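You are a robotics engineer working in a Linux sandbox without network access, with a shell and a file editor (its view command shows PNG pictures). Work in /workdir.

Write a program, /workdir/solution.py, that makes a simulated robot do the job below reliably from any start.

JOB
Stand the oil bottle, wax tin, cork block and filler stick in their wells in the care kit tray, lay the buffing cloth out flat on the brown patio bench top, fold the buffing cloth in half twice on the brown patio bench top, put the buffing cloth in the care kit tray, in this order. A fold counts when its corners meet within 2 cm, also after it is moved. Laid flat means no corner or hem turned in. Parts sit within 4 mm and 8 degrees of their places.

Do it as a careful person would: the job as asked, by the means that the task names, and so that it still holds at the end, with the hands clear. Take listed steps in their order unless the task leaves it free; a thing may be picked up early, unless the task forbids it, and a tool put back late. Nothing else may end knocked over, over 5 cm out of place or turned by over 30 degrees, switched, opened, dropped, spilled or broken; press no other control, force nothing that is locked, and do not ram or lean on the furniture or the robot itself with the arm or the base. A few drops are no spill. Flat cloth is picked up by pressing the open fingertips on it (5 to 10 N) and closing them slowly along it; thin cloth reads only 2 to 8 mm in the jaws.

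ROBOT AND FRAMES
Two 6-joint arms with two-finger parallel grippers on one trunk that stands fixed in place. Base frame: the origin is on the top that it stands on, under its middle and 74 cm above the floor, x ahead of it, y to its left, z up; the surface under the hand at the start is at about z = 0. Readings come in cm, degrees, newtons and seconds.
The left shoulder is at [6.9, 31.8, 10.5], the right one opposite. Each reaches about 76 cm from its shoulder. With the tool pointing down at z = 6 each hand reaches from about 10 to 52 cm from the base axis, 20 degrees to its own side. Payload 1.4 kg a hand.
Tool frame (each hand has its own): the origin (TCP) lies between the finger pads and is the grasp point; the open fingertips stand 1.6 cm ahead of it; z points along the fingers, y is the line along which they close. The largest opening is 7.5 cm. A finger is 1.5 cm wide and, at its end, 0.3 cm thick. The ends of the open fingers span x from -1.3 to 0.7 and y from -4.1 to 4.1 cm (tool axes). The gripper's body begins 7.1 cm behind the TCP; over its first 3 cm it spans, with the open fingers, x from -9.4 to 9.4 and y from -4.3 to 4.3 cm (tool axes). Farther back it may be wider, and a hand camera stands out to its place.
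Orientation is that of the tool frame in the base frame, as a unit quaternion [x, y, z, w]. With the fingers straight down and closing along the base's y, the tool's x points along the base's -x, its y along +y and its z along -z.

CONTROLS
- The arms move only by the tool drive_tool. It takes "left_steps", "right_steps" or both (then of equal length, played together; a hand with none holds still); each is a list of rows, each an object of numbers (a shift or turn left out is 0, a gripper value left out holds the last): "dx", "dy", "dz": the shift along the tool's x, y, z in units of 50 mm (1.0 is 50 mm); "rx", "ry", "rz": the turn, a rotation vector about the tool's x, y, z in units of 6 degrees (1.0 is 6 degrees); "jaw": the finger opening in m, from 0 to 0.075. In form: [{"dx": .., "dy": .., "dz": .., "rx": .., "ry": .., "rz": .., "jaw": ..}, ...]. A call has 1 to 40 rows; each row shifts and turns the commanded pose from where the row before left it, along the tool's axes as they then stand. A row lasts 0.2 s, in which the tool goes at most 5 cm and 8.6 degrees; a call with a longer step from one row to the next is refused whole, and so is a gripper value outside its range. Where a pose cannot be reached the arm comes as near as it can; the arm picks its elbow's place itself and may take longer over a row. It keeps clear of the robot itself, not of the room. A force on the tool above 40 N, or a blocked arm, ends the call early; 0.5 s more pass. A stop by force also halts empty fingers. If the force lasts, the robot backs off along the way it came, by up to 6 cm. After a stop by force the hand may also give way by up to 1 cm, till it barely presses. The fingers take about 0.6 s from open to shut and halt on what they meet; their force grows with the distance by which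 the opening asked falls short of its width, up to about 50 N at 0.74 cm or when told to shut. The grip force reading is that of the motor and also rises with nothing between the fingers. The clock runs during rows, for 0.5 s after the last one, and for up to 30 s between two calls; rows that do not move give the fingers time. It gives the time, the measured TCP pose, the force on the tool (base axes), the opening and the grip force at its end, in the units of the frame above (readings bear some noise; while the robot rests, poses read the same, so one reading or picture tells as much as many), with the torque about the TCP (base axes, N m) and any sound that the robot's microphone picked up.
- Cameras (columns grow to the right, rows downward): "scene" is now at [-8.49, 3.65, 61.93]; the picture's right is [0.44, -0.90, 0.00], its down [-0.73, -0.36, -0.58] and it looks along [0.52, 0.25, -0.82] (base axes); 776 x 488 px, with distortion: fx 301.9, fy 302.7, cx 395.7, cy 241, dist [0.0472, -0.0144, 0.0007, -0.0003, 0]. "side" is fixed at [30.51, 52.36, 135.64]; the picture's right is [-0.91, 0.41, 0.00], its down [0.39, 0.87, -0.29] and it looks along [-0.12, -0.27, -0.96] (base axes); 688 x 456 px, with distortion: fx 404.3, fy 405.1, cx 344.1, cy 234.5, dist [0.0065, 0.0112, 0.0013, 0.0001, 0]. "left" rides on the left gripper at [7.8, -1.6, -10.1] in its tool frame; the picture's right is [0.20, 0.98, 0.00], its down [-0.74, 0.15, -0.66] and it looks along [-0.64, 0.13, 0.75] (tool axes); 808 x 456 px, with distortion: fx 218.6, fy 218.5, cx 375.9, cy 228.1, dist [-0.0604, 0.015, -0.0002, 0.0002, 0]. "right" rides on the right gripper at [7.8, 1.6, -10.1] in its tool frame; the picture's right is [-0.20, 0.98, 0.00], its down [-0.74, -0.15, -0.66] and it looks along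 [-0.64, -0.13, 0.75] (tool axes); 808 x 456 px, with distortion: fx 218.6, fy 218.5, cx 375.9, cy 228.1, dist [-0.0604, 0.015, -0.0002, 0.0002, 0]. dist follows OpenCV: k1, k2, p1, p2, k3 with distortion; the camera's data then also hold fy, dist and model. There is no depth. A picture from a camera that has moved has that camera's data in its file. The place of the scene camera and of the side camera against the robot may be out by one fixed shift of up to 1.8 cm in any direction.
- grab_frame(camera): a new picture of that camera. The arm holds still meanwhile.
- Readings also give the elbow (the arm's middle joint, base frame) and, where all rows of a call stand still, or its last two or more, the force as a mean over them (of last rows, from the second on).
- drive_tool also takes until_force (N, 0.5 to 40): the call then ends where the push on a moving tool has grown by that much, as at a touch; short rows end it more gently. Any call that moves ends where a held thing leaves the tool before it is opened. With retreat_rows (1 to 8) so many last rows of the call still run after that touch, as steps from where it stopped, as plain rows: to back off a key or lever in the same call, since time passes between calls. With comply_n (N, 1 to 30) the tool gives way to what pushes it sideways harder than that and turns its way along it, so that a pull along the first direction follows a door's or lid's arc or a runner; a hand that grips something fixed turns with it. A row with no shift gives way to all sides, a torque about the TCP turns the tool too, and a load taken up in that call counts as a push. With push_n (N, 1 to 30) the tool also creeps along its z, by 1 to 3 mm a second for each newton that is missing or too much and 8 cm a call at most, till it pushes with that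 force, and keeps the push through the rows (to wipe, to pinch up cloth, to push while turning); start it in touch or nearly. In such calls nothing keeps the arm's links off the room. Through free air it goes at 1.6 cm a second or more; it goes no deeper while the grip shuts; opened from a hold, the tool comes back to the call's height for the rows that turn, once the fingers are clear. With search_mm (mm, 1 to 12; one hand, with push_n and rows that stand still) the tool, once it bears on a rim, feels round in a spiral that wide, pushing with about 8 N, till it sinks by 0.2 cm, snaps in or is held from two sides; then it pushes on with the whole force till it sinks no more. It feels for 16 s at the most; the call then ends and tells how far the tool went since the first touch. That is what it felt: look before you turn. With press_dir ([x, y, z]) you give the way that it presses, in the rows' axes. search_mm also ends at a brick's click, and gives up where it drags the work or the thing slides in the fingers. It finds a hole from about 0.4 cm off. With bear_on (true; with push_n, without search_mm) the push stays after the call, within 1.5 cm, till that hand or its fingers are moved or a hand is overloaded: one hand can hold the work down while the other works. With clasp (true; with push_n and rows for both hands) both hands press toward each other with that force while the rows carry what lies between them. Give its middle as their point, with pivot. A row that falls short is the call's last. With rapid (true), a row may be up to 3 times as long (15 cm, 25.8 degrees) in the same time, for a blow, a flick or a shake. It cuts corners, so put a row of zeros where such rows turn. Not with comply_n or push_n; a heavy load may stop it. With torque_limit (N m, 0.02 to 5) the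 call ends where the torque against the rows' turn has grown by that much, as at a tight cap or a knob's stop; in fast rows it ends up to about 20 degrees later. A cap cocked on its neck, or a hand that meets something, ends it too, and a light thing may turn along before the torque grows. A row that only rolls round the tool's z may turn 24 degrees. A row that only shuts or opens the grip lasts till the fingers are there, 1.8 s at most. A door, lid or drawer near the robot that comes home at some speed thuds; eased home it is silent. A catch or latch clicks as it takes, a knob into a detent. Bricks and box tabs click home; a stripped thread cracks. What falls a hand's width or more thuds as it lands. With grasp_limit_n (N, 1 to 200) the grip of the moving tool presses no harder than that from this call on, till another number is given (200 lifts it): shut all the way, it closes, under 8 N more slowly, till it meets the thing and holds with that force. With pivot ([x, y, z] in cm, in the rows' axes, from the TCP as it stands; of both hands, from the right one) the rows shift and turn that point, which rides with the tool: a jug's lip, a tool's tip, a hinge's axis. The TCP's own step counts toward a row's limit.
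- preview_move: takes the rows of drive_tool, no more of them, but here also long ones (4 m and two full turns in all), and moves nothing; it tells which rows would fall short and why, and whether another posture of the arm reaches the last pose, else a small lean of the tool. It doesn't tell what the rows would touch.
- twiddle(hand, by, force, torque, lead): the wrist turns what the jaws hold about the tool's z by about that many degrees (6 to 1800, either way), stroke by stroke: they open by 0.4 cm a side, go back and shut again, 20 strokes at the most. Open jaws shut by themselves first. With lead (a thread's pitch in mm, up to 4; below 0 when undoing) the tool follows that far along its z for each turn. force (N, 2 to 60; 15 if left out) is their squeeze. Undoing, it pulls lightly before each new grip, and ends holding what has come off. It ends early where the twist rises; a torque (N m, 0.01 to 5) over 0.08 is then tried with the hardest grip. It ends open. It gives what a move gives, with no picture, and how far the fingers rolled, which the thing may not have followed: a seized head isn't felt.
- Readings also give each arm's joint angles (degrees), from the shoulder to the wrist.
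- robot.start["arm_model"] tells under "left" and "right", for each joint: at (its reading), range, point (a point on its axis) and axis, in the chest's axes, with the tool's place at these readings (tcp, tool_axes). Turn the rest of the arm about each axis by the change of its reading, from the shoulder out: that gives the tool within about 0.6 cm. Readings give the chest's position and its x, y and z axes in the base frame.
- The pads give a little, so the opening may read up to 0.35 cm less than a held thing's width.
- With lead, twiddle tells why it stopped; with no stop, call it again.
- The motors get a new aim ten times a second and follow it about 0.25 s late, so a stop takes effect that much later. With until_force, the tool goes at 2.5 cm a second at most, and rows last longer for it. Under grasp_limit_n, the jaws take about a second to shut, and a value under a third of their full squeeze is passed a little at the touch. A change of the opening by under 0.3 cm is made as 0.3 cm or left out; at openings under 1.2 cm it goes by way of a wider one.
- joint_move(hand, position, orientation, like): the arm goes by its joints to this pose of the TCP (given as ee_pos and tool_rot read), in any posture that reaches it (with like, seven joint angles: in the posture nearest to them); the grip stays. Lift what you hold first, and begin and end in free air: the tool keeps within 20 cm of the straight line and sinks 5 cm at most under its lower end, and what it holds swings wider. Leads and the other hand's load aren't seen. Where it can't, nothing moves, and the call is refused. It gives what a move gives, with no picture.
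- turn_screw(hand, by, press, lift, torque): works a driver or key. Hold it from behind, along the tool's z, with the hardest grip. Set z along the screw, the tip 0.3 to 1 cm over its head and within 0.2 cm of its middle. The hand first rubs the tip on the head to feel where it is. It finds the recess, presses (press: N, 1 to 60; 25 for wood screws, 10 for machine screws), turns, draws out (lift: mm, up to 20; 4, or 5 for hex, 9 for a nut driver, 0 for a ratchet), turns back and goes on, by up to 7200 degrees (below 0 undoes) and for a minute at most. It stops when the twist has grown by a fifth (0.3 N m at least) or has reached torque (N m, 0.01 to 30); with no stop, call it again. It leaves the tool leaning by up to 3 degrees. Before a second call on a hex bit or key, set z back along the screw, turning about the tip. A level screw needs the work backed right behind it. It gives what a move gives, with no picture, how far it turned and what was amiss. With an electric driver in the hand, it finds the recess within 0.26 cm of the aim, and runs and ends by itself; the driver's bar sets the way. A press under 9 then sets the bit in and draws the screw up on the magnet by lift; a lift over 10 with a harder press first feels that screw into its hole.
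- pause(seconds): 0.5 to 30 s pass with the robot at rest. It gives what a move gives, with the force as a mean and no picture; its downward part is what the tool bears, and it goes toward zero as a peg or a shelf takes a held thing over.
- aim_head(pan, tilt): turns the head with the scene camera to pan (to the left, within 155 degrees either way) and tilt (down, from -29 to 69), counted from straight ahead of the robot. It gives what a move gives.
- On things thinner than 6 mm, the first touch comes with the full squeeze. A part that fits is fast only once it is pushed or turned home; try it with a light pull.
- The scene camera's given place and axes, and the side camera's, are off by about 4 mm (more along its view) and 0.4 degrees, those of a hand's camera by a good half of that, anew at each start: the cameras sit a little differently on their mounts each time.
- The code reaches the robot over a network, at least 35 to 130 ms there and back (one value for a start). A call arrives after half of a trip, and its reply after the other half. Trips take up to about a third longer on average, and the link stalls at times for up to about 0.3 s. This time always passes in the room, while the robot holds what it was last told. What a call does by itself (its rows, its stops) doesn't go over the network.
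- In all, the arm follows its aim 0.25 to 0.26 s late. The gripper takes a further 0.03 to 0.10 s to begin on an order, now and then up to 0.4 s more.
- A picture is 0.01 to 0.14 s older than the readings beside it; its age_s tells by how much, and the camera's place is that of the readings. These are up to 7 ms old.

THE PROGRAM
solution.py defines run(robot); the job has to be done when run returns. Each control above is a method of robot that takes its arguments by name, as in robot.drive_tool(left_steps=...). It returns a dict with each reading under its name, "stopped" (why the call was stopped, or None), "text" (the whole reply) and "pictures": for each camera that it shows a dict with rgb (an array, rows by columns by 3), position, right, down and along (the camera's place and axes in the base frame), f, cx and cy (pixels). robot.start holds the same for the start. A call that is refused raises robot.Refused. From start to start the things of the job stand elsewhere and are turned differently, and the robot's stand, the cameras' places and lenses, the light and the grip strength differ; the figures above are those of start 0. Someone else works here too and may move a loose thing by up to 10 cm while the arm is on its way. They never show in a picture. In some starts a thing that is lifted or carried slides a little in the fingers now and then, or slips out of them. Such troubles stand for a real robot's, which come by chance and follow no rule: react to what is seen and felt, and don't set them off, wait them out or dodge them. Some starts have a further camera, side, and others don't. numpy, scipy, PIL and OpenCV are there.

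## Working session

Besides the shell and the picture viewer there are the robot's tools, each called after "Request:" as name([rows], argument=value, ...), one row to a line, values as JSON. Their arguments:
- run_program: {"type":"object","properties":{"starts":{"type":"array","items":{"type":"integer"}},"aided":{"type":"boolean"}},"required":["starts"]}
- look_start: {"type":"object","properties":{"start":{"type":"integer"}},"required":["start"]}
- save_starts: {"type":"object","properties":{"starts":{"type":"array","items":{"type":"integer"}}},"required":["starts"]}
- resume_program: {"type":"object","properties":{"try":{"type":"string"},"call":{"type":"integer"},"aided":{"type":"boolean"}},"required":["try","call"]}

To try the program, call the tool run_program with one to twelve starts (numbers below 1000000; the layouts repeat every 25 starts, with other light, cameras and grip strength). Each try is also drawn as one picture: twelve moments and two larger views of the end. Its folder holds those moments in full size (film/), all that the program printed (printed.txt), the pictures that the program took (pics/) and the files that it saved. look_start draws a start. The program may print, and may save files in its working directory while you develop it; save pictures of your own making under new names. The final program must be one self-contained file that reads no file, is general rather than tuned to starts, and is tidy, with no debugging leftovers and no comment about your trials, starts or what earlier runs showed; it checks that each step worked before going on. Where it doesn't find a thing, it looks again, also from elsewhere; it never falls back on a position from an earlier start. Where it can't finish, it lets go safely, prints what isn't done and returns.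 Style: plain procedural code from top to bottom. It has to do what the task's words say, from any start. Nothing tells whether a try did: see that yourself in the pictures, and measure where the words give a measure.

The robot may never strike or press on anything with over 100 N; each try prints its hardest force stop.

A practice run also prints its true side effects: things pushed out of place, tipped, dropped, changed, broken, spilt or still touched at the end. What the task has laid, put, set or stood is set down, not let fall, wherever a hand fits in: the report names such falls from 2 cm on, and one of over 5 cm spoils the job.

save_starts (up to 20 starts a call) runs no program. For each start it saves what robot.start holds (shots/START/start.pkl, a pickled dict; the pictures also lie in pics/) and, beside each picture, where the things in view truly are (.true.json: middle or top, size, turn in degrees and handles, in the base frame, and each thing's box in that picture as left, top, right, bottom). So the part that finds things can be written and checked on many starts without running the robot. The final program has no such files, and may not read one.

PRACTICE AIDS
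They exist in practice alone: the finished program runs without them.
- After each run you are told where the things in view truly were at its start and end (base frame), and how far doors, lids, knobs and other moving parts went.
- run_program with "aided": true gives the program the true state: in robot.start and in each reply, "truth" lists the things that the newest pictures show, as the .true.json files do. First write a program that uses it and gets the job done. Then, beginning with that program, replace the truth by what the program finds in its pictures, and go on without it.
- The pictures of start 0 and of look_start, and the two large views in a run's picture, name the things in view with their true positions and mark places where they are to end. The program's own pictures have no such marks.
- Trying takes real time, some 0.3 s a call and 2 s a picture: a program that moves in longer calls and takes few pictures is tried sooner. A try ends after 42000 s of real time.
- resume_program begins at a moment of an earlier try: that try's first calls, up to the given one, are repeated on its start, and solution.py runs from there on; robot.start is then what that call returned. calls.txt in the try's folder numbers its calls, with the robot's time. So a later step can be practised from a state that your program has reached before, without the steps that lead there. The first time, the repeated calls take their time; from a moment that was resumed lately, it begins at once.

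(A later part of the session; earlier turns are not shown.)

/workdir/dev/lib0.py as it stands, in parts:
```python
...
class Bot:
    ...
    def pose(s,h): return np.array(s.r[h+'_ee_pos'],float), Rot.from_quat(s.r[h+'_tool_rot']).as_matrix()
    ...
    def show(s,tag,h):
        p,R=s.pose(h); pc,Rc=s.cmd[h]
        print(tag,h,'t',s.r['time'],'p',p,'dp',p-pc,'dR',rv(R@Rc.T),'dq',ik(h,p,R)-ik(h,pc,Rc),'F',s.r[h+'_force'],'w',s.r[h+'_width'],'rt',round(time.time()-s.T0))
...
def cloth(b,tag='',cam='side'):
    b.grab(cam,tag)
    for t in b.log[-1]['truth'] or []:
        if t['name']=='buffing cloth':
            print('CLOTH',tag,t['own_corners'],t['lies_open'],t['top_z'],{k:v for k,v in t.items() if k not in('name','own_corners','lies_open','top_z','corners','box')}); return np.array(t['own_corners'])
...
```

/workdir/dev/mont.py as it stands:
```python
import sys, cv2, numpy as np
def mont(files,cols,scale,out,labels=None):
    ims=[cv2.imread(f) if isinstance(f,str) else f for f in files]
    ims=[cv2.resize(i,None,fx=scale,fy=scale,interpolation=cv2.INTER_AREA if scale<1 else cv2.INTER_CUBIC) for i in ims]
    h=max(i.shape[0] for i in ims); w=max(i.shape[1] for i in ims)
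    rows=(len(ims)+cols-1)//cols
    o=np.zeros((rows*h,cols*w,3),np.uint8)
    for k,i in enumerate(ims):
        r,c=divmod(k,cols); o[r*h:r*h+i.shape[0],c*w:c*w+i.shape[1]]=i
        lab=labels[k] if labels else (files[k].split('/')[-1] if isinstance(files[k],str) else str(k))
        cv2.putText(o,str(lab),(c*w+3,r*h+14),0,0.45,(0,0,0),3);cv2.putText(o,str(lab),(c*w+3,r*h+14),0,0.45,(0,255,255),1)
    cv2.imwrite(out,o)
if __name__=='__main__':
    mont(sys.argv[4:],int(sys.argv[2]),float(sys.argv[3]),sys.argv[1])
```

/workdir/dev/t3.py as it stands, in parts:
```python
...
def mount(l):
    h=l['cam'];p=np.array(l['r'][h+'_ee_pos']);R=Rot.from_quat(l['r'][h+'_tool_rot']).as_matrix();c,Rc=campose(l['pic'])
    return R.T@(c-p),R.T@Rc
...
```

View /workdir/dev/m1.png

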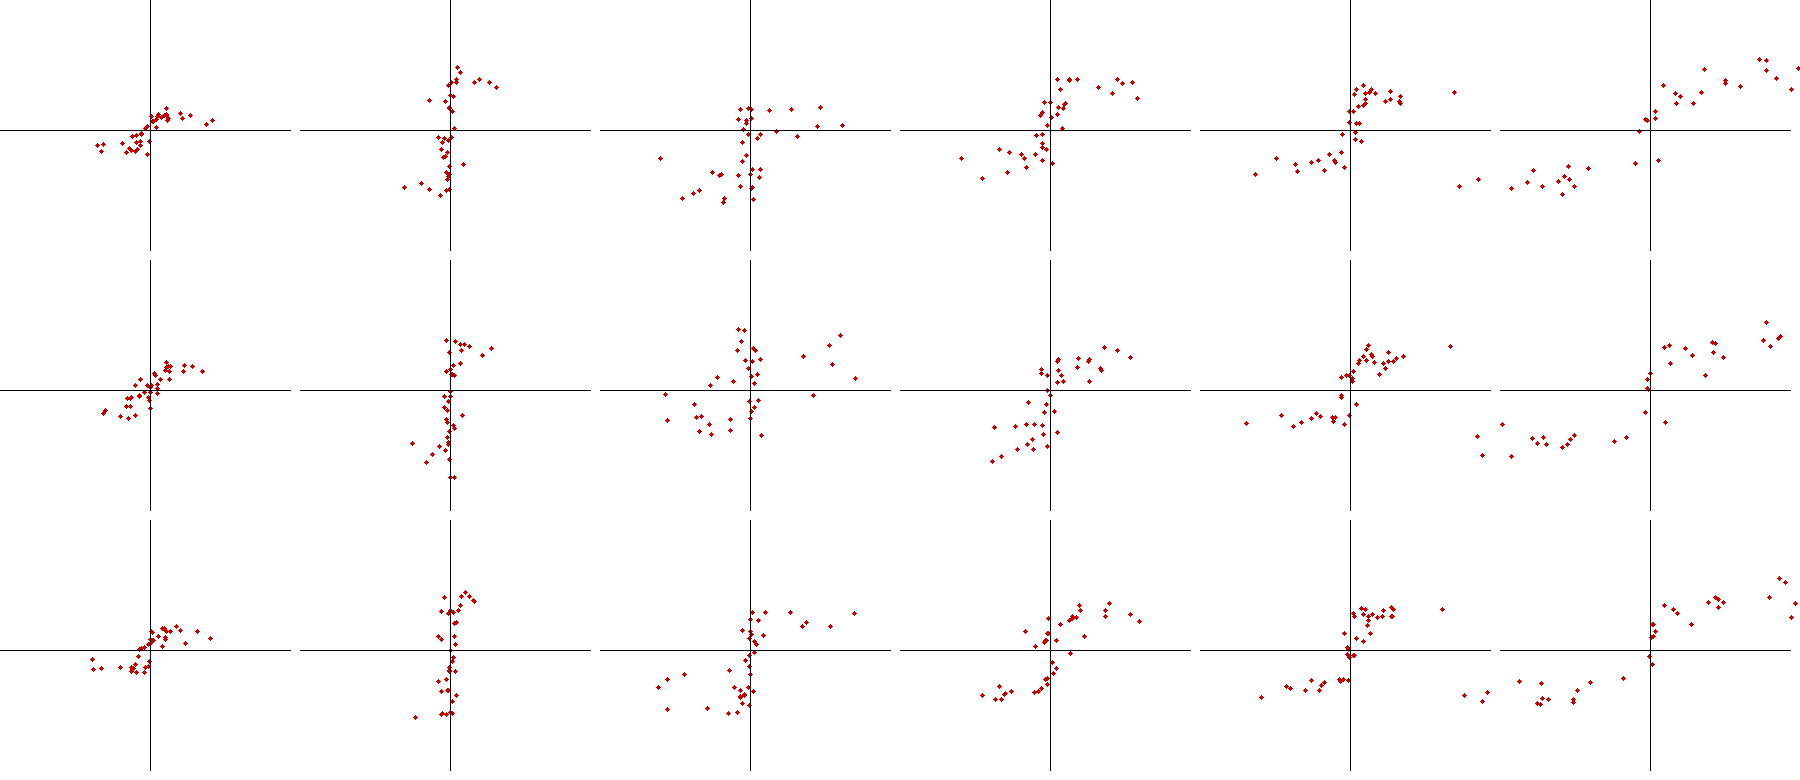

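```bash
mkdir -p /workdir/dev/src; cd /workdir/dev; cat > src/10_geometry.py <<'E'
# --------------------------------------------------------------------------- geometry


def rot(vector):
    """Rotation matrix of a rotation vector in degrees."""
    return cv2.Rodrigues(np.radians(np.asarray(vector, float)))[0]


def rotvec(matrix):
    """Rotation vector, in degrees, of a rotation matrix."""
    return np.degrees(cv2.Rodrigues(np.ascontiguousarray(matrix, float))[0].ravel())


def rot_x(angle):
    c, s = math.cos(math.radians(angle)), math.sin(math.radians(angle))
    return np.array([[1, 0, 0], [0, c, -s], [0, s, c]])


def rot_y(angle):
    c, s = math.cos(math.radians(angle)), math.sin(math.radians(angle))
    return np.array([[c, 0, s], [0, 1, 0], [-s, 0, c]])


def rot_z(angle):
    c, s = math.cos(math.radians(angle)), math.sin(math.radians(angle))
    return np.array([[c, -s, 0], [s, c, 0], [0, 0, 1]])


def attitude(yaw, pitch=0.0):
    """Tool axes with level jaws, the fingers tipped from straight down towards the heading yaw."""
    return rot_z(yaw) @ rot_y(-pitch) @ DOWN


def norm(vector):
    return float(np.linalg.norm(vector))


def unit(vector):
    return np.asarray(vector, float) / max(norm(vector), 1e-9)


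def heading(vector):
    return math.degrees(math.atan2(vector[1], vector[0]))


def direction(angle):
    return np.array([math.cos(math.radians(angle)), math.sin(math.radians(angle))])


def wrap(angle, period=360.0):
    return (angle + period / 2) % period - period / 2


def at_height(point, z):
    return np.array([point[0], point[1], z], float)


def compose(a, b):
    """Poses are pairs of position and axes; this is pose b, given in frame a, in a's parent frame."""
    return a[0] + a[1] @ b[0], a[1] @ b[1]


def invert(pose):
    return -pose[1].T @ pose[0], pose[1].T


def nudge(pose, change):
    """The pose shifted by change[:3] and turned by change[3:], both in the parent's axes."""
    return pose[0] + change[:3], rot(change[3:6]) @ pose[1]


def blend(a, b, share):
    return a[0] + (b[0] - a[0]) * share, a[1] @ rot(rotvec(a[1].T @ b[1]) * share)


def place_points(pose, points):
    return np.asarray(points) @ pose[1].T + pose[0]


# --------------------------------------------------------------------------- arm model


def chain(hand, q):
    """Elbow, wrist and tool pose for the joint angles (all zero: upper arm upright, tool down)."""
    axes = rot_z(q[0])
    point = ARM_BASE[hand] + axes[:, 0] * SHOULDER_OUT
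    axes = axes @ rot_y(q[1])
    elbow = point + axes[:, 2] * UPPER_ARM
    axes = axes @ rot_y(q[2])
    wrist = elbow + axes @ FOREARM
    axes = axes @ rot_y(q[3])
    point = wrist - axes[:, 2] * WRIST_LINK
    axes = axes @ rot_x(q[4]) @ rot_z(q[5]) @ DOWN
    return elbow, wrist, (point + axes @ TOOL_OFFSET, axes)


def forward(hand, q):
    return chain(hand, q)[2]


def inverse(hand, pose):
    """Joint angles for a tool pose, or None beyond the arm's length."""
    point = pose[0] - pose[1] @ TOOL_OFFSET - ARM_BASE[hand]
    pan = heading(point)
    m = rot_z(-pan) @ pose[1] @ DOWN
    pitch = math.atan2(m[0, 2], m[2, 2])
    out = math.hypot(point[0], point[1]) - SHOULDER_OUT + WRIST_LINK * math.sin(pitch)
    up = point[2] + WRIST_LINK * math.cos(pitch)
    fore = math.hypot(FOREARM[0], FOREARM[2])
    cosine = (out ** 2 + up ** 2 - UPPER_ARM ** 2 - fore ** 2) / (2 * UPPER_ARM * fore)
    if abs(cosine) > 1:
        return None
    bend = math.acos(cosine)
    shoulder = math.atan2(out, up) - math.atan2(fore * math.sin(bend), UPPER_ARM + fore * cosine)
    elbow = bend - math.atan2(FOREARM[0], FOREARM[2])
    side, roll = -math.asin(max(-1.0, min(1.0, m[1, 2]))), math.atan2(m[1, 0], m[1, 1])
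    return np.r_[pan, np.degrees([shoulder, elbow, pitch - shoulder - elbow, side, roll])]


def true_pose(job, hand, q, errors=None):
    """Where the tool really is at these joint readings, by the calibration."""
    errors = job.errors[hand] if errors is None else errors
    position, axes = forward(hand, q + errors[:6])
    return position + errors[6:9], axes


def camera_pose(job, hand, q, errors=None):
    errors = job.errors[hand] if errors is None else errors
    return compose(true_pose(job, hand, q, errors), nudge(job.mount[hand], errors[9:15]))


def joints_for(job, hand, pose, margin=2.5):
    """The joint readings at which the tool really has this pose, or None if it can't get there."""
    q = inverse(hand, (pose[0] - job.errors[hand][6:9], pose[1]))
    if q is None:
        return None
    q = q - job.errors[hand][:6]
    return q if np.all(q > JOINT_LOW + margin) and np.all(q < JOINT_HIGH - margin) else None


# --------------------------------------------------------------------------- cameras


def given_pose(picture):
    u, _, v = np.linalg.svd(np.array([picture["right"], picture["down"], picture["along"]]).T)
    return np.array(picture["position"], float), u @ v


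def make_view(picture):
    """A picture with its lens and its camera's pose."""
    return SimpleNamespace(
        rgb=np.ascontiguousarray(picture["rgb"]), pose=given_pose(picture), given=given_pose(picture),
        focal=np.array([picture["f"], picture.get("fy", picture["f"])]),
        centre=np.array([picture["cx"], picture["cy"]]),
        dist=np.array(picture.get("dist", np.zeros(5)), float), hidden=np.zeros(picture["rgb"].shape[:2], bool))


def project(view, points, pose=None):
    """Pixel positions of points; those behind the camera land far outside the picture."""
    position, axes = pose or view.pose
    local = (np.asarray(points, float) - position) @ axes
    depth = np.maximum(local[..., 2], 1e-3)
    x, y = local[..., 0] / depth, local[..., 1] / depth
    k1, k2, p1, p2, k3 = view.dist
    r2 = np.minimum(x * x + y * y, 4 if k2 < 0 else 9)
    gain = 1 + r2 * (k1 + r2 * (k2 + r2 * k3))
    u = x * gain + 2 * p1 * x * y + p2 * (r2 + 2 * x * x)
    v = y * gain + 2 * p2 * x * y + p1 * (r2 + 2 * y * y)
    return np.stack([u, v], -1) * view.focal + view.centre


def rays(view, pixels):
    pixels = np.asarray(pixels, float)
    matrix = np.array([[view.focal[0], 0, view.centre[0]], [0, view.focal[1], view.centre[1]], [0, 0, 1]])
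    flat = cv2.undistortPointsIter(pixels.reshape(-1, 1, 2), matrix, view.dist, None, None, (3, 30, 1e-5))
    return np.concatenate([flat.reshape(pixels.shape), np.ones(pixels.shape[:-1] + (1,))], -1) @ view.pose[1].T


def on_plane(view, pixels, z):
    """The points at height z that the pixels show."""
    ray = rays(view, pixels)
    return view.pose[0] + ray * ((z - view.pose[0][2]) / np.minimum(ray[..., 2], -1e-3))[..., None]


def sample(image, pixels, outside=0.0):
    """Interpolated values of a float image at an array of pixel positions."""
    pixels = np.asarray(pixels, np.float32)
    count = pixels.size // 2
    flat = np.zeros((count // 1024 + 1, 1024, 2), np.float32)
    flat.reshape(-1, 2)[:count] = np.clip(pixels.reshape(-1, 2), -1e4, 1e4)
    values = cv2.remap(image, flat, None, cv2.INTER_LINEAR, borderValue=(outside,) * 3)
    return values.reshape(-1, *image.shape[2:])[:count].reshape(pixels.shape[:-1] + image.shape[2:])


def visible(view, pixels):
    """Which pixels lie in the picture and aren't behind the robot's own hand."""
    return sample(view.hidden.astype(np.float32), pixels, 1.0) < 0.01


def smooth(view, sigma):
    return cv2.GaussianBlur(view.rgb.astype(np.float32), (0, 0), sigma)


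def find_edges(view, image, points, tangents, normals, signs, reach):
    """Search across each model edge for the step in the image that it should make.

    The image rises along the normal where the sign is 1 and falls where it is -1; with several
    channels, the strongest step of any kind counts. Gives the indices of the edges that were found,
    their pixels and the unit normals in the picture.
    """
    pixels = project(view, points)
    along = project(view, points + 0.02 * tangents) - pixels
    across = np.c_[-along[:, 1], along[:, 0]] / (np.linalg.norm(along, axis=1)[:, None] + 1e-12)
    across *= np.sign(((project(view, points + 0.02 * normals) - pixels) * across).sum(1))[:, None]
    usable = np.flatnonzero((signs != 0) & visible(view, pixels + 3 * across) & visible(view, pixels - 3 * across))
    offsets = np.arange(-reach - 0.5, reach + 0.51, 0.25)
    profile = sample(image, pixels[usable, None] + offsets[:, None] * across[usable, None])
    slope = profile[:, 4:] - profile[:, :-4]
    slope = np.linalg.norm(slope, axis=2) if slope.ndim == 3 else slope * signs[usable, None]
    offsets = offsets[2:-2]
    best = np.argmax(slope * np.exp(-0.5 * (offsets / reach) ** 2), axis=1)
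    inner, row = np.clip(best, 1, len(offsets) - 2), np.arange(len(usable))
    before, peak, after = slope[row, inner - 1], slope[row, inner], slope[row, inner + 1]
    shift = offsets[inner] + 0.25 * np.clip((before - after) / (2 * (before - 2 * peak + after) - 1e-6), -1, 1)
    good = (best == inner) & (peak > 2)
    found = usable[good]
    return found, pixels[found] + shift[good, None] * across[found], across[found]
E
cat > src/30_tray.py <<'E'
# --------------------------------------------------------------------------- the tray


def outline(size, centre=(0.0, 0.0), spacing=0.45):
    """Points and outward normals round a circle (size is a radius) or a rectangle (two half sides)."""
    if len(size) == 1:
        angles = np.linspace(0, 2 * np.pi, max(16, int(2 * np.pi * size[0] / spacing)), endpoint=False)
        normals = np.c_[np.cos(angles), np.sin(angles)]
        return centre + normals * size[0], normals
    points, normals = [], []
    for normal in np.array([(1, 0), (0, 1), (-1, 0), (0, -1)], float):
        half = abs(normal[::-1] @ size) - 0.25
        for t in np.linspace(-half, half, int(2 * half / spacing) + 2):
            points.append(centre + normal * size + t * normal[::-1])
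            normals.append(normal)
    return np.array(points), np.array(normals)


def inside(size, centre, points, margin=0.0):
    offset = points[..., :2] - centre
    if len(size) == 1:
        return np.linalg.norm(offset, axis=-1) < size[0] - margin
    return np.all(np.abs(offset) < np.array(size) - margin, axis=-1)


def in_wells(points, margin):
    return np.any([inside(part.well, part.seat, points, margin) for part in PARTS], axis=0)


def tray_edges(eye):
    """The tray's edges as seen from a point in its own frame: points, normals and brightness steps."""
    groups = [("outer", TRAY_HEIGHT, 1, *outline(TRAY_HALF, spacing=0.7)),
              ("bay", TRAY_HEIGHT, -1, *outline(BAY_HALF, BAY_CENTRE, 0.7)),
              ("rack", TRAY_HEIGHT, -1, *outline(RACK_HALF, RACK_CENTRE, 0.6))]
    for part in PARTS:
        groups += [(kind, z, -1, *outline(part.well, part.seat)) for kind, z in (("lip", RACK_TOP), ("foot", TRAY_FLOOR))]
    kinds = np.concatenate([[kind] * len(xy) for kind, _, _, xy, _ in groups])
    points = np.concatenate([np.c_[xy, np.full(len(xy), z)] for _, z, _, xy, _ in groups])
    normals = np.concatenate([np.c_[n * way, np.zeros(len(n))] for _, _, way, _, n in groups])

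    def sight_at(z):
        return eye + (points - eye) * ((z - eye[2]) / (points[:, 2] - eye[2]))[:, None]

    slant = ((eye - points) * normals).sum(1) / (eye[2] - points[:, 2])
    three_pixels = np.linalg.norm(points - eye, axis=1) / 75
    wall_shows = slant * (RACK_TOP - TRAY_FLOOR) > three_pixels
    over_rim = inside(RACK_HALF, RACK_CENTRE, sight_at(TRAY_HEIGHT), 0.2)
    signs = np.zeros(len(points))
    signs[(kinds == "outer") | (kinds == "rack")] = -1
    signs[(kinds == "bay") & (slant * (TRAY_HEIGHT - TRAY_FLOOR) > three_pixels)] = -1
    signs[(kinds == "lip") & over_rim & wall_shows] = -1
    signs[(kinds == "lip") & over_rim & (slant < 0) & in_wells(sight_at(TRAY_FLOOR), 0.15)] = 1
    signs[(kinds == "foot") & over_rim & wall_shows & in_wells(sight_at(RACK_TOP), 0.15)] = 1
    return points, normals, signs


def greenness(view):
    """Near 1 on the dark green rack, near 0 elsewhere."""
    r, g, b = cv2.split(smooth(view, 1.2))
    total = r + g + b + 20
    return np.clip(((g - r) / total - 0.015) / 0.035, 0, 1) * np.clip(((g - b) / total + 0.075) / 0.03, 0, 1)


def rack_pattern(eye):
    """Points on the tray that look green (weight 1) or don't (weight -1) from a point in its frame."""
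    grid = np.mgrid[5:19.5:0.6, -15.5:15.6:0.6].reshape(2, -1).T
    points = np.c_[grid, np.full(len(grid), RACK_TOP)]
    at_rim = eye + (points - eye) * (TRAY_HEIGHT - eye[2]) / (RACK_TOP - eye[2])
    green = inside(RACK_HALF, RACK_CENTRE, points) & inside(RACK_HALF, RACK_CENTRE, at_rim) & ~in_wells(points, 0)
    return points, np.where(green, 1.0, -1.0)


def aim_at_rack(view, tray, reach):
    """Turn the view's pose so that the rack's pattern falls on the green in the picture."""
    points, weights = rack_pattern(place_points(invert(tray), view.pose[0]))
    pixels = project(view, place_points(tray, points))
    green = cv2.GaussianBlur(greenness(view) * ~view.hidden, (0, 0), 2)
    shifts = np.mgrid[-reach:reach + 1:3, -reach:reach + 1:3].reshape(2, -1).T
    best = shifts[np.argmax(sample(green, pixels + shifts[:, None]) @ weights)]
    middle = np.clip(np.median(pixels[weights > 0], axis=0), 0, view.rgb.shape[1::-1])
    seen, expected = unit(rays(view, middle + best)), unit(rays(view, middle))
    view.pose = nudge(view.pose, np.r_[0, 0, 0, np.degrees(np.cross(seen, expected))])


def fit_to_tray(view, tray, spread=(1.0, 2.0), reaches=(10, 7, 5, 3, 2)):
    """Move the view's pose till the tray's edges match the picture.

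    spread is how far (cm, degrees) the pose may be out. Gives the matches, or None if too few agree.
    """
    grey = smooth(view, 0.7).mean(2)
    first, change, weights = view.pose, np.zeros(6), 1 / np.repeat(spread, 3)
    for reach in reaches:
        points, normals, signs = tray_edges(place_points(invert(tray), view.pose[0]))
        world, normals = place_points(tray, points), normals @ tray[1].T
        found, pixels, across = find_edges(view, grey, world, np.cross(normals, UP), normals, signs, reach)
        if len(found) < 40:
            return None

        def misfit(x):
            return np.r_[((project(view, world[found], nudge(first, x)) - pixels) * across).sum(1), x * weights]

        fit = least_squares(misfit, change, loss="cauchy", f_scale=reach / 5, max_nfev=15)
        change, view.pose = fit.x, nudge(first, fit.x)
    agree = np.abs(fit.fun[:-6]) < 0.8
    expected = np.count_nonzero((signs != 0) & visible(view, project(view, world)))
    if agree.sum() < max(60, 0.5 * expected):
        return None
    return SimpleNamespace(view=view, points=points[found][agree], pixels=pixels[agree], across=across[agree])


def spot_tray(view):
    """The tray's pose, from its green rack and its edges, or None."""
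    mask = cv2.morphologyEx((greenness(view) > 0.5).astype(np.uint8), cv2.MORPH_CLOSE, np.ones((5, 5)))
    contours = cv2.findContours(mask, cv2.RETR_EXTERNAL, cv2.CHAIN_APPROX_NONE)[0]
    seen_from = view.pose
    for contour in sorted(contours, key=cv2.contourArea, reverse=True)[:6]:
        view.pose = seen_from
        centre, sides, angle = cv2.minAreaRect(on_plane(view, contour[:, 0], RACK_TOP)[:, :2].astype(np.float32))
        if not (17 < max(sides) < 29 and 4 < min(sides) < 11):
            continue
        for turn in (0, 180):
            axes = rot_z(wrap(angle + (90 if sides[0] > sides[1] else 0), 180) + turn)
            tray = (at_height(centre, 0) - axes @ at_height(RACK_CENTRE, 0), axes)
            view.pose = seen_from
            match = fit_to_tray(view, tray, (1.0, 1.0), (6, 4, 3, 2))
            view.pose = seen_from
            if match:
                return tray_in_view(match, tray)
    return None


def tray_in_view(match, tray):
    """The pose on the bench at which the tray explains the matched edges, the camera staying put."""
    def moved(x):
        return nudge(tray, np.array([x[0], x[1], 0, 0, 0, x[2]]))

    def misfit(x):
        return ((project(match.view, place_points(moved(x), match.points)) - match.pixels) * match.across).sum(1)

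    return moved(least_squares(misfit, np.zeros(3), loss="soft_l1").x)
E
cat > src/00_head.py <<'E'
"""Stock the care kit tray: stand four parts in their wells, then flatten, fold and stow the cloth.

Lengths are in cm and angles in degrees, in the robot's base frame unless said otherwise.
"""
import math
from types import SimpleNamespace

import cv2
import numpy as np
from scipy.optimize import least_squares
from scipy.spatial.transform import Rotation

HANDS = ("left", "right")
UP = np.array([0.0, 0.0, 1.0])
DOWN = np.diag([-1.0, 1.0, -1.0])

# The arms: pan, shoulder, elbow, wrist pitch, wrist side and roll.
ARM_BASE = {"left": np.array([6.0, 30.0, 10.5]), "right": np.array([6.0, -30.0, 10.5])}
SHOULDER_OUT, UPPER_ARM, WRIST_LINK = 2.0, 26.4, 7.4
FOREARM = np.array([24.5, 0.0, 6.0])
TOOL_OFFSET = np.array([4.4, 0.0, 16.63])
JOINT_LOW = np.array([-148.0, -88.0, -68.0, -178.0, -88.0, -118.0])
JOINT_HIGH = np.array([148.0, 118.0, 85.0, -2.0, 88.0, 118.0])
FRICTION_LAG = np.array([0.45, 1.35, 0.9, 1.0, 0.8, 1.4])

# The tray, in its own frame: the origin is under its middle, x points to the rack with the wells.
TRAY_HALF, TRAY_HEIGHT, TRAY_FLOOR, RACK_TOP = (16.5, 12.8), 3.6, 0.6, 2.3
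BAY_CENTRE, BAY_HALF = np.array([-3.93, 0.0]), (11.94, 12.17)
RACK_CENTRE, RACK_HALF = np.array([12.2, 0.0]), (3.67, 12.17)

# The parts in the order of the job. A size is a radius or two half sides.
PARTS = (
    SimpleNamespace(name="oil bottle", size=(1.95,), height=10.4, well=(2.08,), seat=np.array([12.28, -8.85])),
    SimpleNamespace(name="wax tin", size=(2.7,), height=3.8, well=(2.83,), seat=np.array([12.28, -2.23])),
    SimpleNamespace(name="cork block", size=(2.8, 1.8), height=3.8, well=(2.95, 1.95), seat=np.array([12.28, 5.02])),
    SimpleNamespace(name="filler stick", size=(0.9,), height=6.8, well=(1.03,), seat=np.array([12.28, 9.84])),
)
E
cat > build.py <<'E'
import glob,sys
src='\n\n'.join(open(f).read().rstrip('\n')+'\n' for f in sorted(glob.glob('/workdir/dev/src/*.py')))
open('/workdir/dev/core.py','w').write(src)
if 'final' in sys.argv: open('/workdir/solution.py','w').write(src)
E
python3 build.py
cat > t8.py <<'E'
from core import *
import pickle,time
from mont import mont
np.set_printoptions(precision=2,suppress=True,linewidth=170)
# fingers by stereo between the two hand cameras
d=pickle.load(open('../shots/0/start.pkl','rb'))
V={}
for h in HANDS:
    v=make_view(d['pictures'][h]); v.pose=compose(invert((np.array(d[h+'_ee_pos']),Rotation.from_quat(d[h+'_tool_rot']).as_matrix())),v.pose); V[h]=v
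ims=[cv2.resize(np.clip((V[h].rgb[170:456,170:570,::-1]/255.)**.5*255,0,255).astype(np.uint8),None,fx=2.3,fy=2.3,interpolation=cv2.INTER_CUBIC) for h in HANDS]
mont(ims,2,1,'m1.png')
for s in range(25):
    d=pickle.load(open(f'../shots/{s}/start.pkl','rb')); v=make_view(d['pictures']['scene']); t=time.time(); T=spot_tray(v)
    print(s,None if T is None else (T[0][:2],round(heading(T[1][:,0]),1)),round(time.time()-t,2),end=' | ')
E
python3 t8.py
```

```text
0 (array([30.7 , 16.67]), 0.2) 0.05 | 1 (array([33.78, 15.84]), -0.1) 0.05 | 2 (array([31.97, 18.27]), 0.0) 0.05 | 3 None 0.07 | 4 (array([34.22, 16.25]), 0.1) 0.05 | 5 (array([30.78, 17.59]), 0.3) 0.05 | 6 None 0.12 | 7 (array([32.27, 16.03]), 0.2) 0.05 | 8 (array([27.13, 12.79]), -0.3) 0.05 | 9 (array([33.37, 18.45]), 0.4) 0.05 | 10 (array([31.23, 15.47]), 0.2) 0.05 | 11 (array([32.86, 13.13]), 0.3) 0.05 | 12 None 0.2 | 13 (array([31.45, 16.03]), 0.1) 0.05 | 14 (array([30.6, 16.3]), -0.0) 0.05 | 15 None 0.01 | 16 (array([31.28, 16.13]), 0.3) 0.05 | 17 None 0.01 | 18 None 0.01 | 19 (array([32.94, 18.66]), -0.5) 0.06 | 20 None 0.18 | 21 None 0.02 | 22 (array([31.5 , 18.05]), 0.1) 0.1 | 23 None 0.02 | 24 None 0.01 | 
```

View /workdir/dev/m1.png

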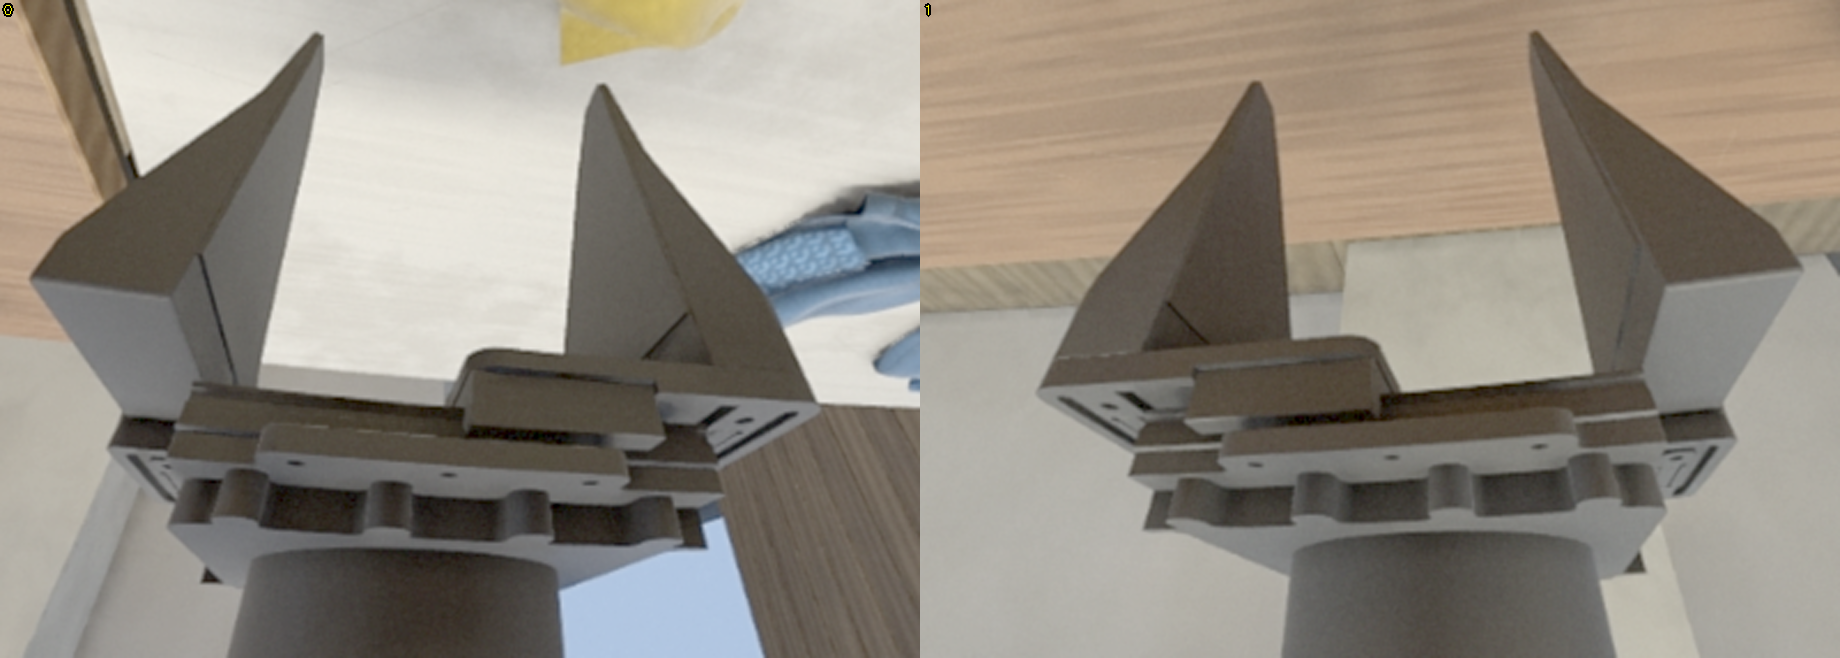

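```bash
cd /workdir; ls; ls dev dev/src runs; cat dev/build.py; cat dev/src/00_head.py dev/src/10_geometry.py
```

```text
dev
pics
runs
shots
solution.py
start0
dev:
__pycache__
build.py
core.py
kin0.py
lib0.py
list.py
m1.png
m2.png
mont.py
src
t1.py
t2.pkl
t2.py
t3.py
t4.py
t5.py
t6.py
t7.py
t8.py
tray0.py
vis0.py

dev/src:
00_head.py
10_geometry.py
30_tray.py

runs:
002_start1
004_start1
005_start1
006_start21
007_start21
008_start21
009_start1
009_start13
009_start21
010_start12
010_start13
010_start20
010_start3
010_start8
import glob,sys
src='\n\n'.join(open(f).read().rstrip('\n')+'\n' for f in sorted(glob.glob('/workdir/dev/src/*.py')))
open('/workdir/dev/core.py','w').write(src)
if 'final' in sys.argv: open('/workdir/solution.py','w').write(src)
"""Stock the care kit tray: stand four parts in their wells, then flatten, fold and stow the cloth.

Lengths are in cm and angles in degrees, in the robot's base frame unless said otherwise.
"""
import math
from types import SimpleNamespace

import cv2
import numpy as np
from scipy.optimize import least_squares
from scipy.spatial.transform import Rotation

HANDS = ("left", "right")
UP = np.array([0.0, 0.0, 1.0])
DOWN = np.diag([-1.0, 1.0, -1.0])

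# The arms: pan, shoulder, elbow, wrist pitch, wrist side and roll.
ARM_BASE = {"left": np.array([6.0, 30.0, 10.5]), "right": np.array([6.0, -30.0, 10.5])}
SHOULDER_OUT, UPPER_ARM, WRIST_LINK = 2.0, 26.4, 7.4
FOREARM = np.array([24.5, 0.0, 6.0])
TOOL_OFFSET = np.array([4.4, 0.0, 16.63])
JOINT_LOW = np.array([-148.0, -88.0, -68.0, -178.0, -88.0, -118.0])
JOINT_HIGH = np.array([148.0, 118.0, 85.0, -2.0, 88.0, 118.0])
FRICTION_LAG = np.array([0.45, 1.35, 0.9, 1.0, 0.8, 1.4])

# The tray, in its own frame: the origin is under its middle, x points to the rack with the wells.
TRAY_HALF, TRAY_HEIGHT, TRAY_FLOOR, RACK_TOP = (16.5, 12.8), 3.6, 0.6, 2.3
BAY_CENTRE, BAY_HALF = np.array([-3.93, 0.0]), (11.94, 12.17)
RACK_CENTRE, RACK_HALF = np.array([12.2, 0.0]), (3.67, 12.17)

# The parts in the order of the job. A size is a radius or two half sides.
PARTS = (
    SimpleNamespace(name="oil bottle", size=(1.95,), height=10.4, well=(2.08,), seat=np.array([12.28, -8.85])),
    SimpleNamespace(name="wax tin", size=(2.7,), height=3.8, well=(2.83,), seat=np.array([12.28, -2.23])),
    SimpleNamespace(name="cork block", size=(2.8, 1.8), height=3.8, well=(2.95, 1.95), seat=np.array([12.28, 5.02])),
    SimpleNamespace(name="filler stick", size=(0.9,), height=6.8, well=(1.03,), seat=np.array([12.28, 9.84])),
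)
# --------------------------------------------------------------------------- geometry


def rot(vector):
    """Rotation matrix of a rotation vector in degrees."""
    return cv2.Rodrigues(np.radians(np.asarray(vector, float)))[0]


def rotvec(matrix):
    """Rotation vector, in degrees, of a rotation matrix."""
    return np.degrees(cv2.Rodrigues(np.ascontiguousarray(matrix, float))[0].ravel())


def rot_x(angle):
    c, s = math.cos(math.radians(angle)), math.sin(math.radians(angle))
    return np.array([[1, 0, 0], [0, c, -s], [0, s, c]])


def rot_y(angle):
    c, s = math.cos(math.radians(angle)), math.sin(math.radians(angle))
    return np.array([[c, 0, s], [0, 1, 0], [-s, 0, c]])


def rot_z(angle):
    c, s = math.cos(math.radians(angle)), math.sin(math.radians(angle))
    return np.array([[c, -s, 0], [s, c, 0], [0, 0, 1]])


def attitude(yaw, pitch=0.0):
    """Tool axes with level jaws, the fingers tipped from straight down towards the heading yaw."""
    return rot_z(yaw) @ rot_y(-pitch) @ DOWN


def norm(vector):
    return float(np.linalg.norm(vector))


def unit(vector):
    return np.asarray(vector, float) / max(norm(vector), 1e-9)


def heading(vector):
    return math.degrees(math.atan2(vector[1], vector[0]))


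def direction(angle):
    return np.array([math.cos(math.radians(angle)), math.sin(math.radians(angle))])


def wrap(angle, period=360.0):
    return (angle + period / 2) % period - period / 2


def at_height(point, z):
    return np.array([point[0], point[1], z], float)


def compose(a, b):
    """Poses are pairs of position and axes; this is pose b, given in frame a, in a's parent frame."""
    return a[0] + a[1] @ b[0], a[1] @ b[1]


def invert(pose):
    return -pose[1].T @ pose[0], pose[1].T


def nudge(pose, change):
    """The pose shifted by change[:3] and turned by change[3:], both in the parent's axes."""
    return pose[0] + change[:3], rot(change[3:6]) @ pose[1]


def blend(a, b, share):
    return a[0] + (b[0] - a[0]) * share, a[1] @ rot(rotvec(a[1].T @ b[1]) * share)


def place_points(pose, points):
    return np.asarray(points) @ pose[1].T + pose[0]


# --------------------------------------------------------------------------- arm model


def chain(hand, q):
    """Elbow, wrist and tool pose for the joint angles (all zero: upper arm upright, tool down)."""
    axes = rot_z(q[0])
    point = ARM_BASE[hand] + axes[:, 0] * SHOULDER_OUT
    axes = axes @ rot_y(q[1])
    elbow = point + axes[:, 2] * UPPER_ARM
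    axes = axes @ rot_y(q[2])
    wrist = elbow + axes @ FOREARM
    axes = axes @ rot_y(q[3])
    point = wrist - axes[:, 2] * WRIST_LINK
    axes = axes @ rot_x(q[4]) @ rot_z(q[5]) @ DOWN
    return elbow, wrist, (point + axes @ TOOL_OFFSET, axes)


def forward(hand, q):
    return chain(hand, q)[2]


def inverse(hand, pose):
    """Joint angles for a tool pose, or None beyond the arm's length."""
    point = pose[0] - pose[1] @ TOOL_OFFSET - ARM_BASE[hand]
    pan = heading(point)
    m = rot_z(-pan) @ pose[1] @ DOWN
    pitch = math.atan2(m[0, 2], m[2, 2])
    out = math.hypot(point[0], point[1]) - SHOULDER_OUT + WRIST_LINK * math.sin(pitch)
    up = point[2] + WRIST_LINK * math.cos(pitch)
    fore = math.hypot(FOREARM[0], FOREARM[2])
    cosine = (out ** 2 + up ** 2 - UPPER_ARM ** 2 - fore ** 2) / (2 * UPPER_ARM * fore)
    if abs(cosine) > 1:
        return None
    bend = math.acos(cosine)
    shoulder = math.atan2(out, up) - math.atan2(fore * math.sin(bend), UPPER_ARM + fore * cosine)
    elbow = bend - math.atan2(FOREARM[0], FOREARM[2])
    side, roll = -math.asin(max(-1.0, min(1.0, m[1, 2]))), math.atan2(m[1, 0], m[1, 1])
    return np.r_[pan, np.degrees([shoulder, elbow, pitch - shoulder - elbow, side, roll])]


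def true_pose(job, hand, q, errors=None):
    """Where the tool really is at these joint readings, by the calibration."""
    errors = job.errors[hand] if errors is None else errors
    position, axes = forward(hand, q + errors[:6])
    return position + errors[6:9], axes


def camera_pose(job, hand, q, errors=None):
    errors = job.errors[hand] if errors is None else errors
    return compose(true_pose(job, hand, q, errors), nudge(job.mount[hand], errors[9:15]))


def joints_for(job, hand, pose, margin=2.5):
    """The joint readings at which the tool really has this pose, or None if it can't get there."""
    q = inverse(hand, (pose[0] - job.errors[hand][6:9], pose[1]))
    if q is None:
        return None
    q = q - job.errors[hand][:6]
    return q if np.all(q > JOINT_LOW + margin) and np.all(q < JOINT_HIGH - margin) else None


# --------------------------------------------------------------------------- cameras


def given_pose(picture):
    u, _, v = np.linalg.svd(np.array([picture["right"], picture["down"], picture["along"]]).T)
    return np.array(picture["position"], float), u @ v


def make_view(picture):
    """A picture with its lens and its camera's pose."""
    return SimpleNamespace(
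        rgb=np.ascontiguousarray(picture["rgb"]), pose=given_pose(picture), given=given_pose(picture),
        focal=np.array([picture["f"], picture.get("fy", picture["f"])]),
        centre=np.array([picture["cx"], picture["cy"]]),
        dist=np.array(picture.get("dist", np.zeros(5)), float), hidden=np.zeros(picture["rgb"].shape[:2], bool))


def project(view, points, pose=None):
    """Pixel positions of points; those behind the camera land far outside the picture."""
    position, axes = pose or view.pose
    local = (np.asarray(points, float) - position) @ axes
    depth = np.maximum(local[..., 2], 1e-3)
    x, y = local[..., 0] / depth, local[..., 1] / depth
    k1, k2, p1, p2, k3 = view.dist
    r2 = np.minimum(x * x + y * y, 4 if k2 < 0 else 9)
    gain = 1 + r2 * (k1 + r2 * (k2 + r2 * k3))
    u = x * gain + 2 * p1 * x * y + p2 * (r2 + 2 * x * x)
    v = y * gain + 2 * p2 * x * y + p1 * (r2 + 2 * y * y)
    return np.stack([u, v], -1) * view.focal + view.centre


def rays(view, pixels):
    pixels = np.asarray(pixels, float)
    matrix = np.array([[view.focal[0], 0, view.centre[0]], [0, view.focal[1], view.centre[1]], [0, 0, 1]])
    flat = cv2.undistortPointsIter(pixels.reshape(-1, 1, 2), matrix, view.dist, None, None, (3, 30, 1e-5))
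    return np.concatenate([flat.reshape(pixels.shape), np.ones(pixels.shape[:-1] + (1,))], -1) @ view.pose[1].T


def on_plane(view, pixels, z):
    """The points at height z that the pixels show."""
    ray = rays(view, pixels)
    return view.pose[0] + ray * ((z - view.pose[0][2]) / np.minimum(ray[..., 2], -1e-3))[..., None]


def sample(image, pixels, outside=0.0):
    """Interpolated values of a float image at an array of pixel positions."""
    pixels = np.asarray(pixels, np.float32)
    count = pixels.size // 2
    flat = np.zeros((count // 1024 + 1, 1024, 2), np.float32)
    flat.reshape(-1, 2)[:count] = np.clip(pixels.reshape(-1, 2), -1e4, 1e4)
    values = cv2.remap(image, flat, None, cv2.INTER_LINEAR, borderValue=(outside,) * 3)
    return values.reshape(-1, *image.shape[2:])[:count].reshape(pixels.shape[:-1] + image.shape[2:])


def visible(view, pixels):
    """Which pixels lie in the picture and aren't behind the robot's own hand."""
    return sample(view.hidden.astype(np.float32), pixels, 1.0) < 0.01


def smooth(view, sigma):
    return cv2.GaussianBlur(view.rgb.astype(np.float32), (0, 0), sigma)


def find_edges(view, image, points, tangents, normals, signs, reach):
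    """Search across each model edge for the step in the image that it should make.

    The image rises along the normal where the sign is 1 and falls where it is -1; with several
    channels, the strongest step of any kind counts. Gives the indices of the edges that were found,
    their pixels and the unit normals in the picture.
    """
    pixels = project(view, points)
    along = project(view, points + 0.02 * tangents) - pixels
    across = np.c_[-along[:, 1], along[:, 0]] / (np.linalg.norm(along, axis=1)[:, None] + 1e-12)
    across *= np.sign(((project(view, points + 0.02 * normals) - pixels) * across).sum(1))[:, None]
    usable = np.flatnonzero((signs != 0) & visible(view, pixels + 3 * across) & visible(view, pixels - 3 * across))
    offsets = np.arange(-reach - 0.5, reach + 0.51, 0.25)
    profile = sample(image, pixels[usable, None] + offsets[:, None] * across[usable, None])
    slope = profile[:, 4:] - profile[:, :-4]
    slope = np.linalg.norm(slope, axis=2) if slope.ndim == 3 else slope * signs[usable, None]
    offsets = offsets[2:-2]
    best = np.argmax(slope * np.exp(-0.5 * (offsets / reach) ** 2), axis=1)
    inner, row = np.clip(best, 1, len(offsets) - 2), np.arange(len(usable))
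    before, peak, after = slope[row, inner - 1], slope[row, inner], slope[row, inner + 1]
    shift = offsets[inner] + 0.25 * np.clip((before - after) / (2 * (before - 2 * peak + after) - 1e-6), -1, 1)
    good = (best == inner) & (peak > 2)
    found = usable[good]
    return found, pixels[found] + shift[good, None] * across[found], across[found]
```

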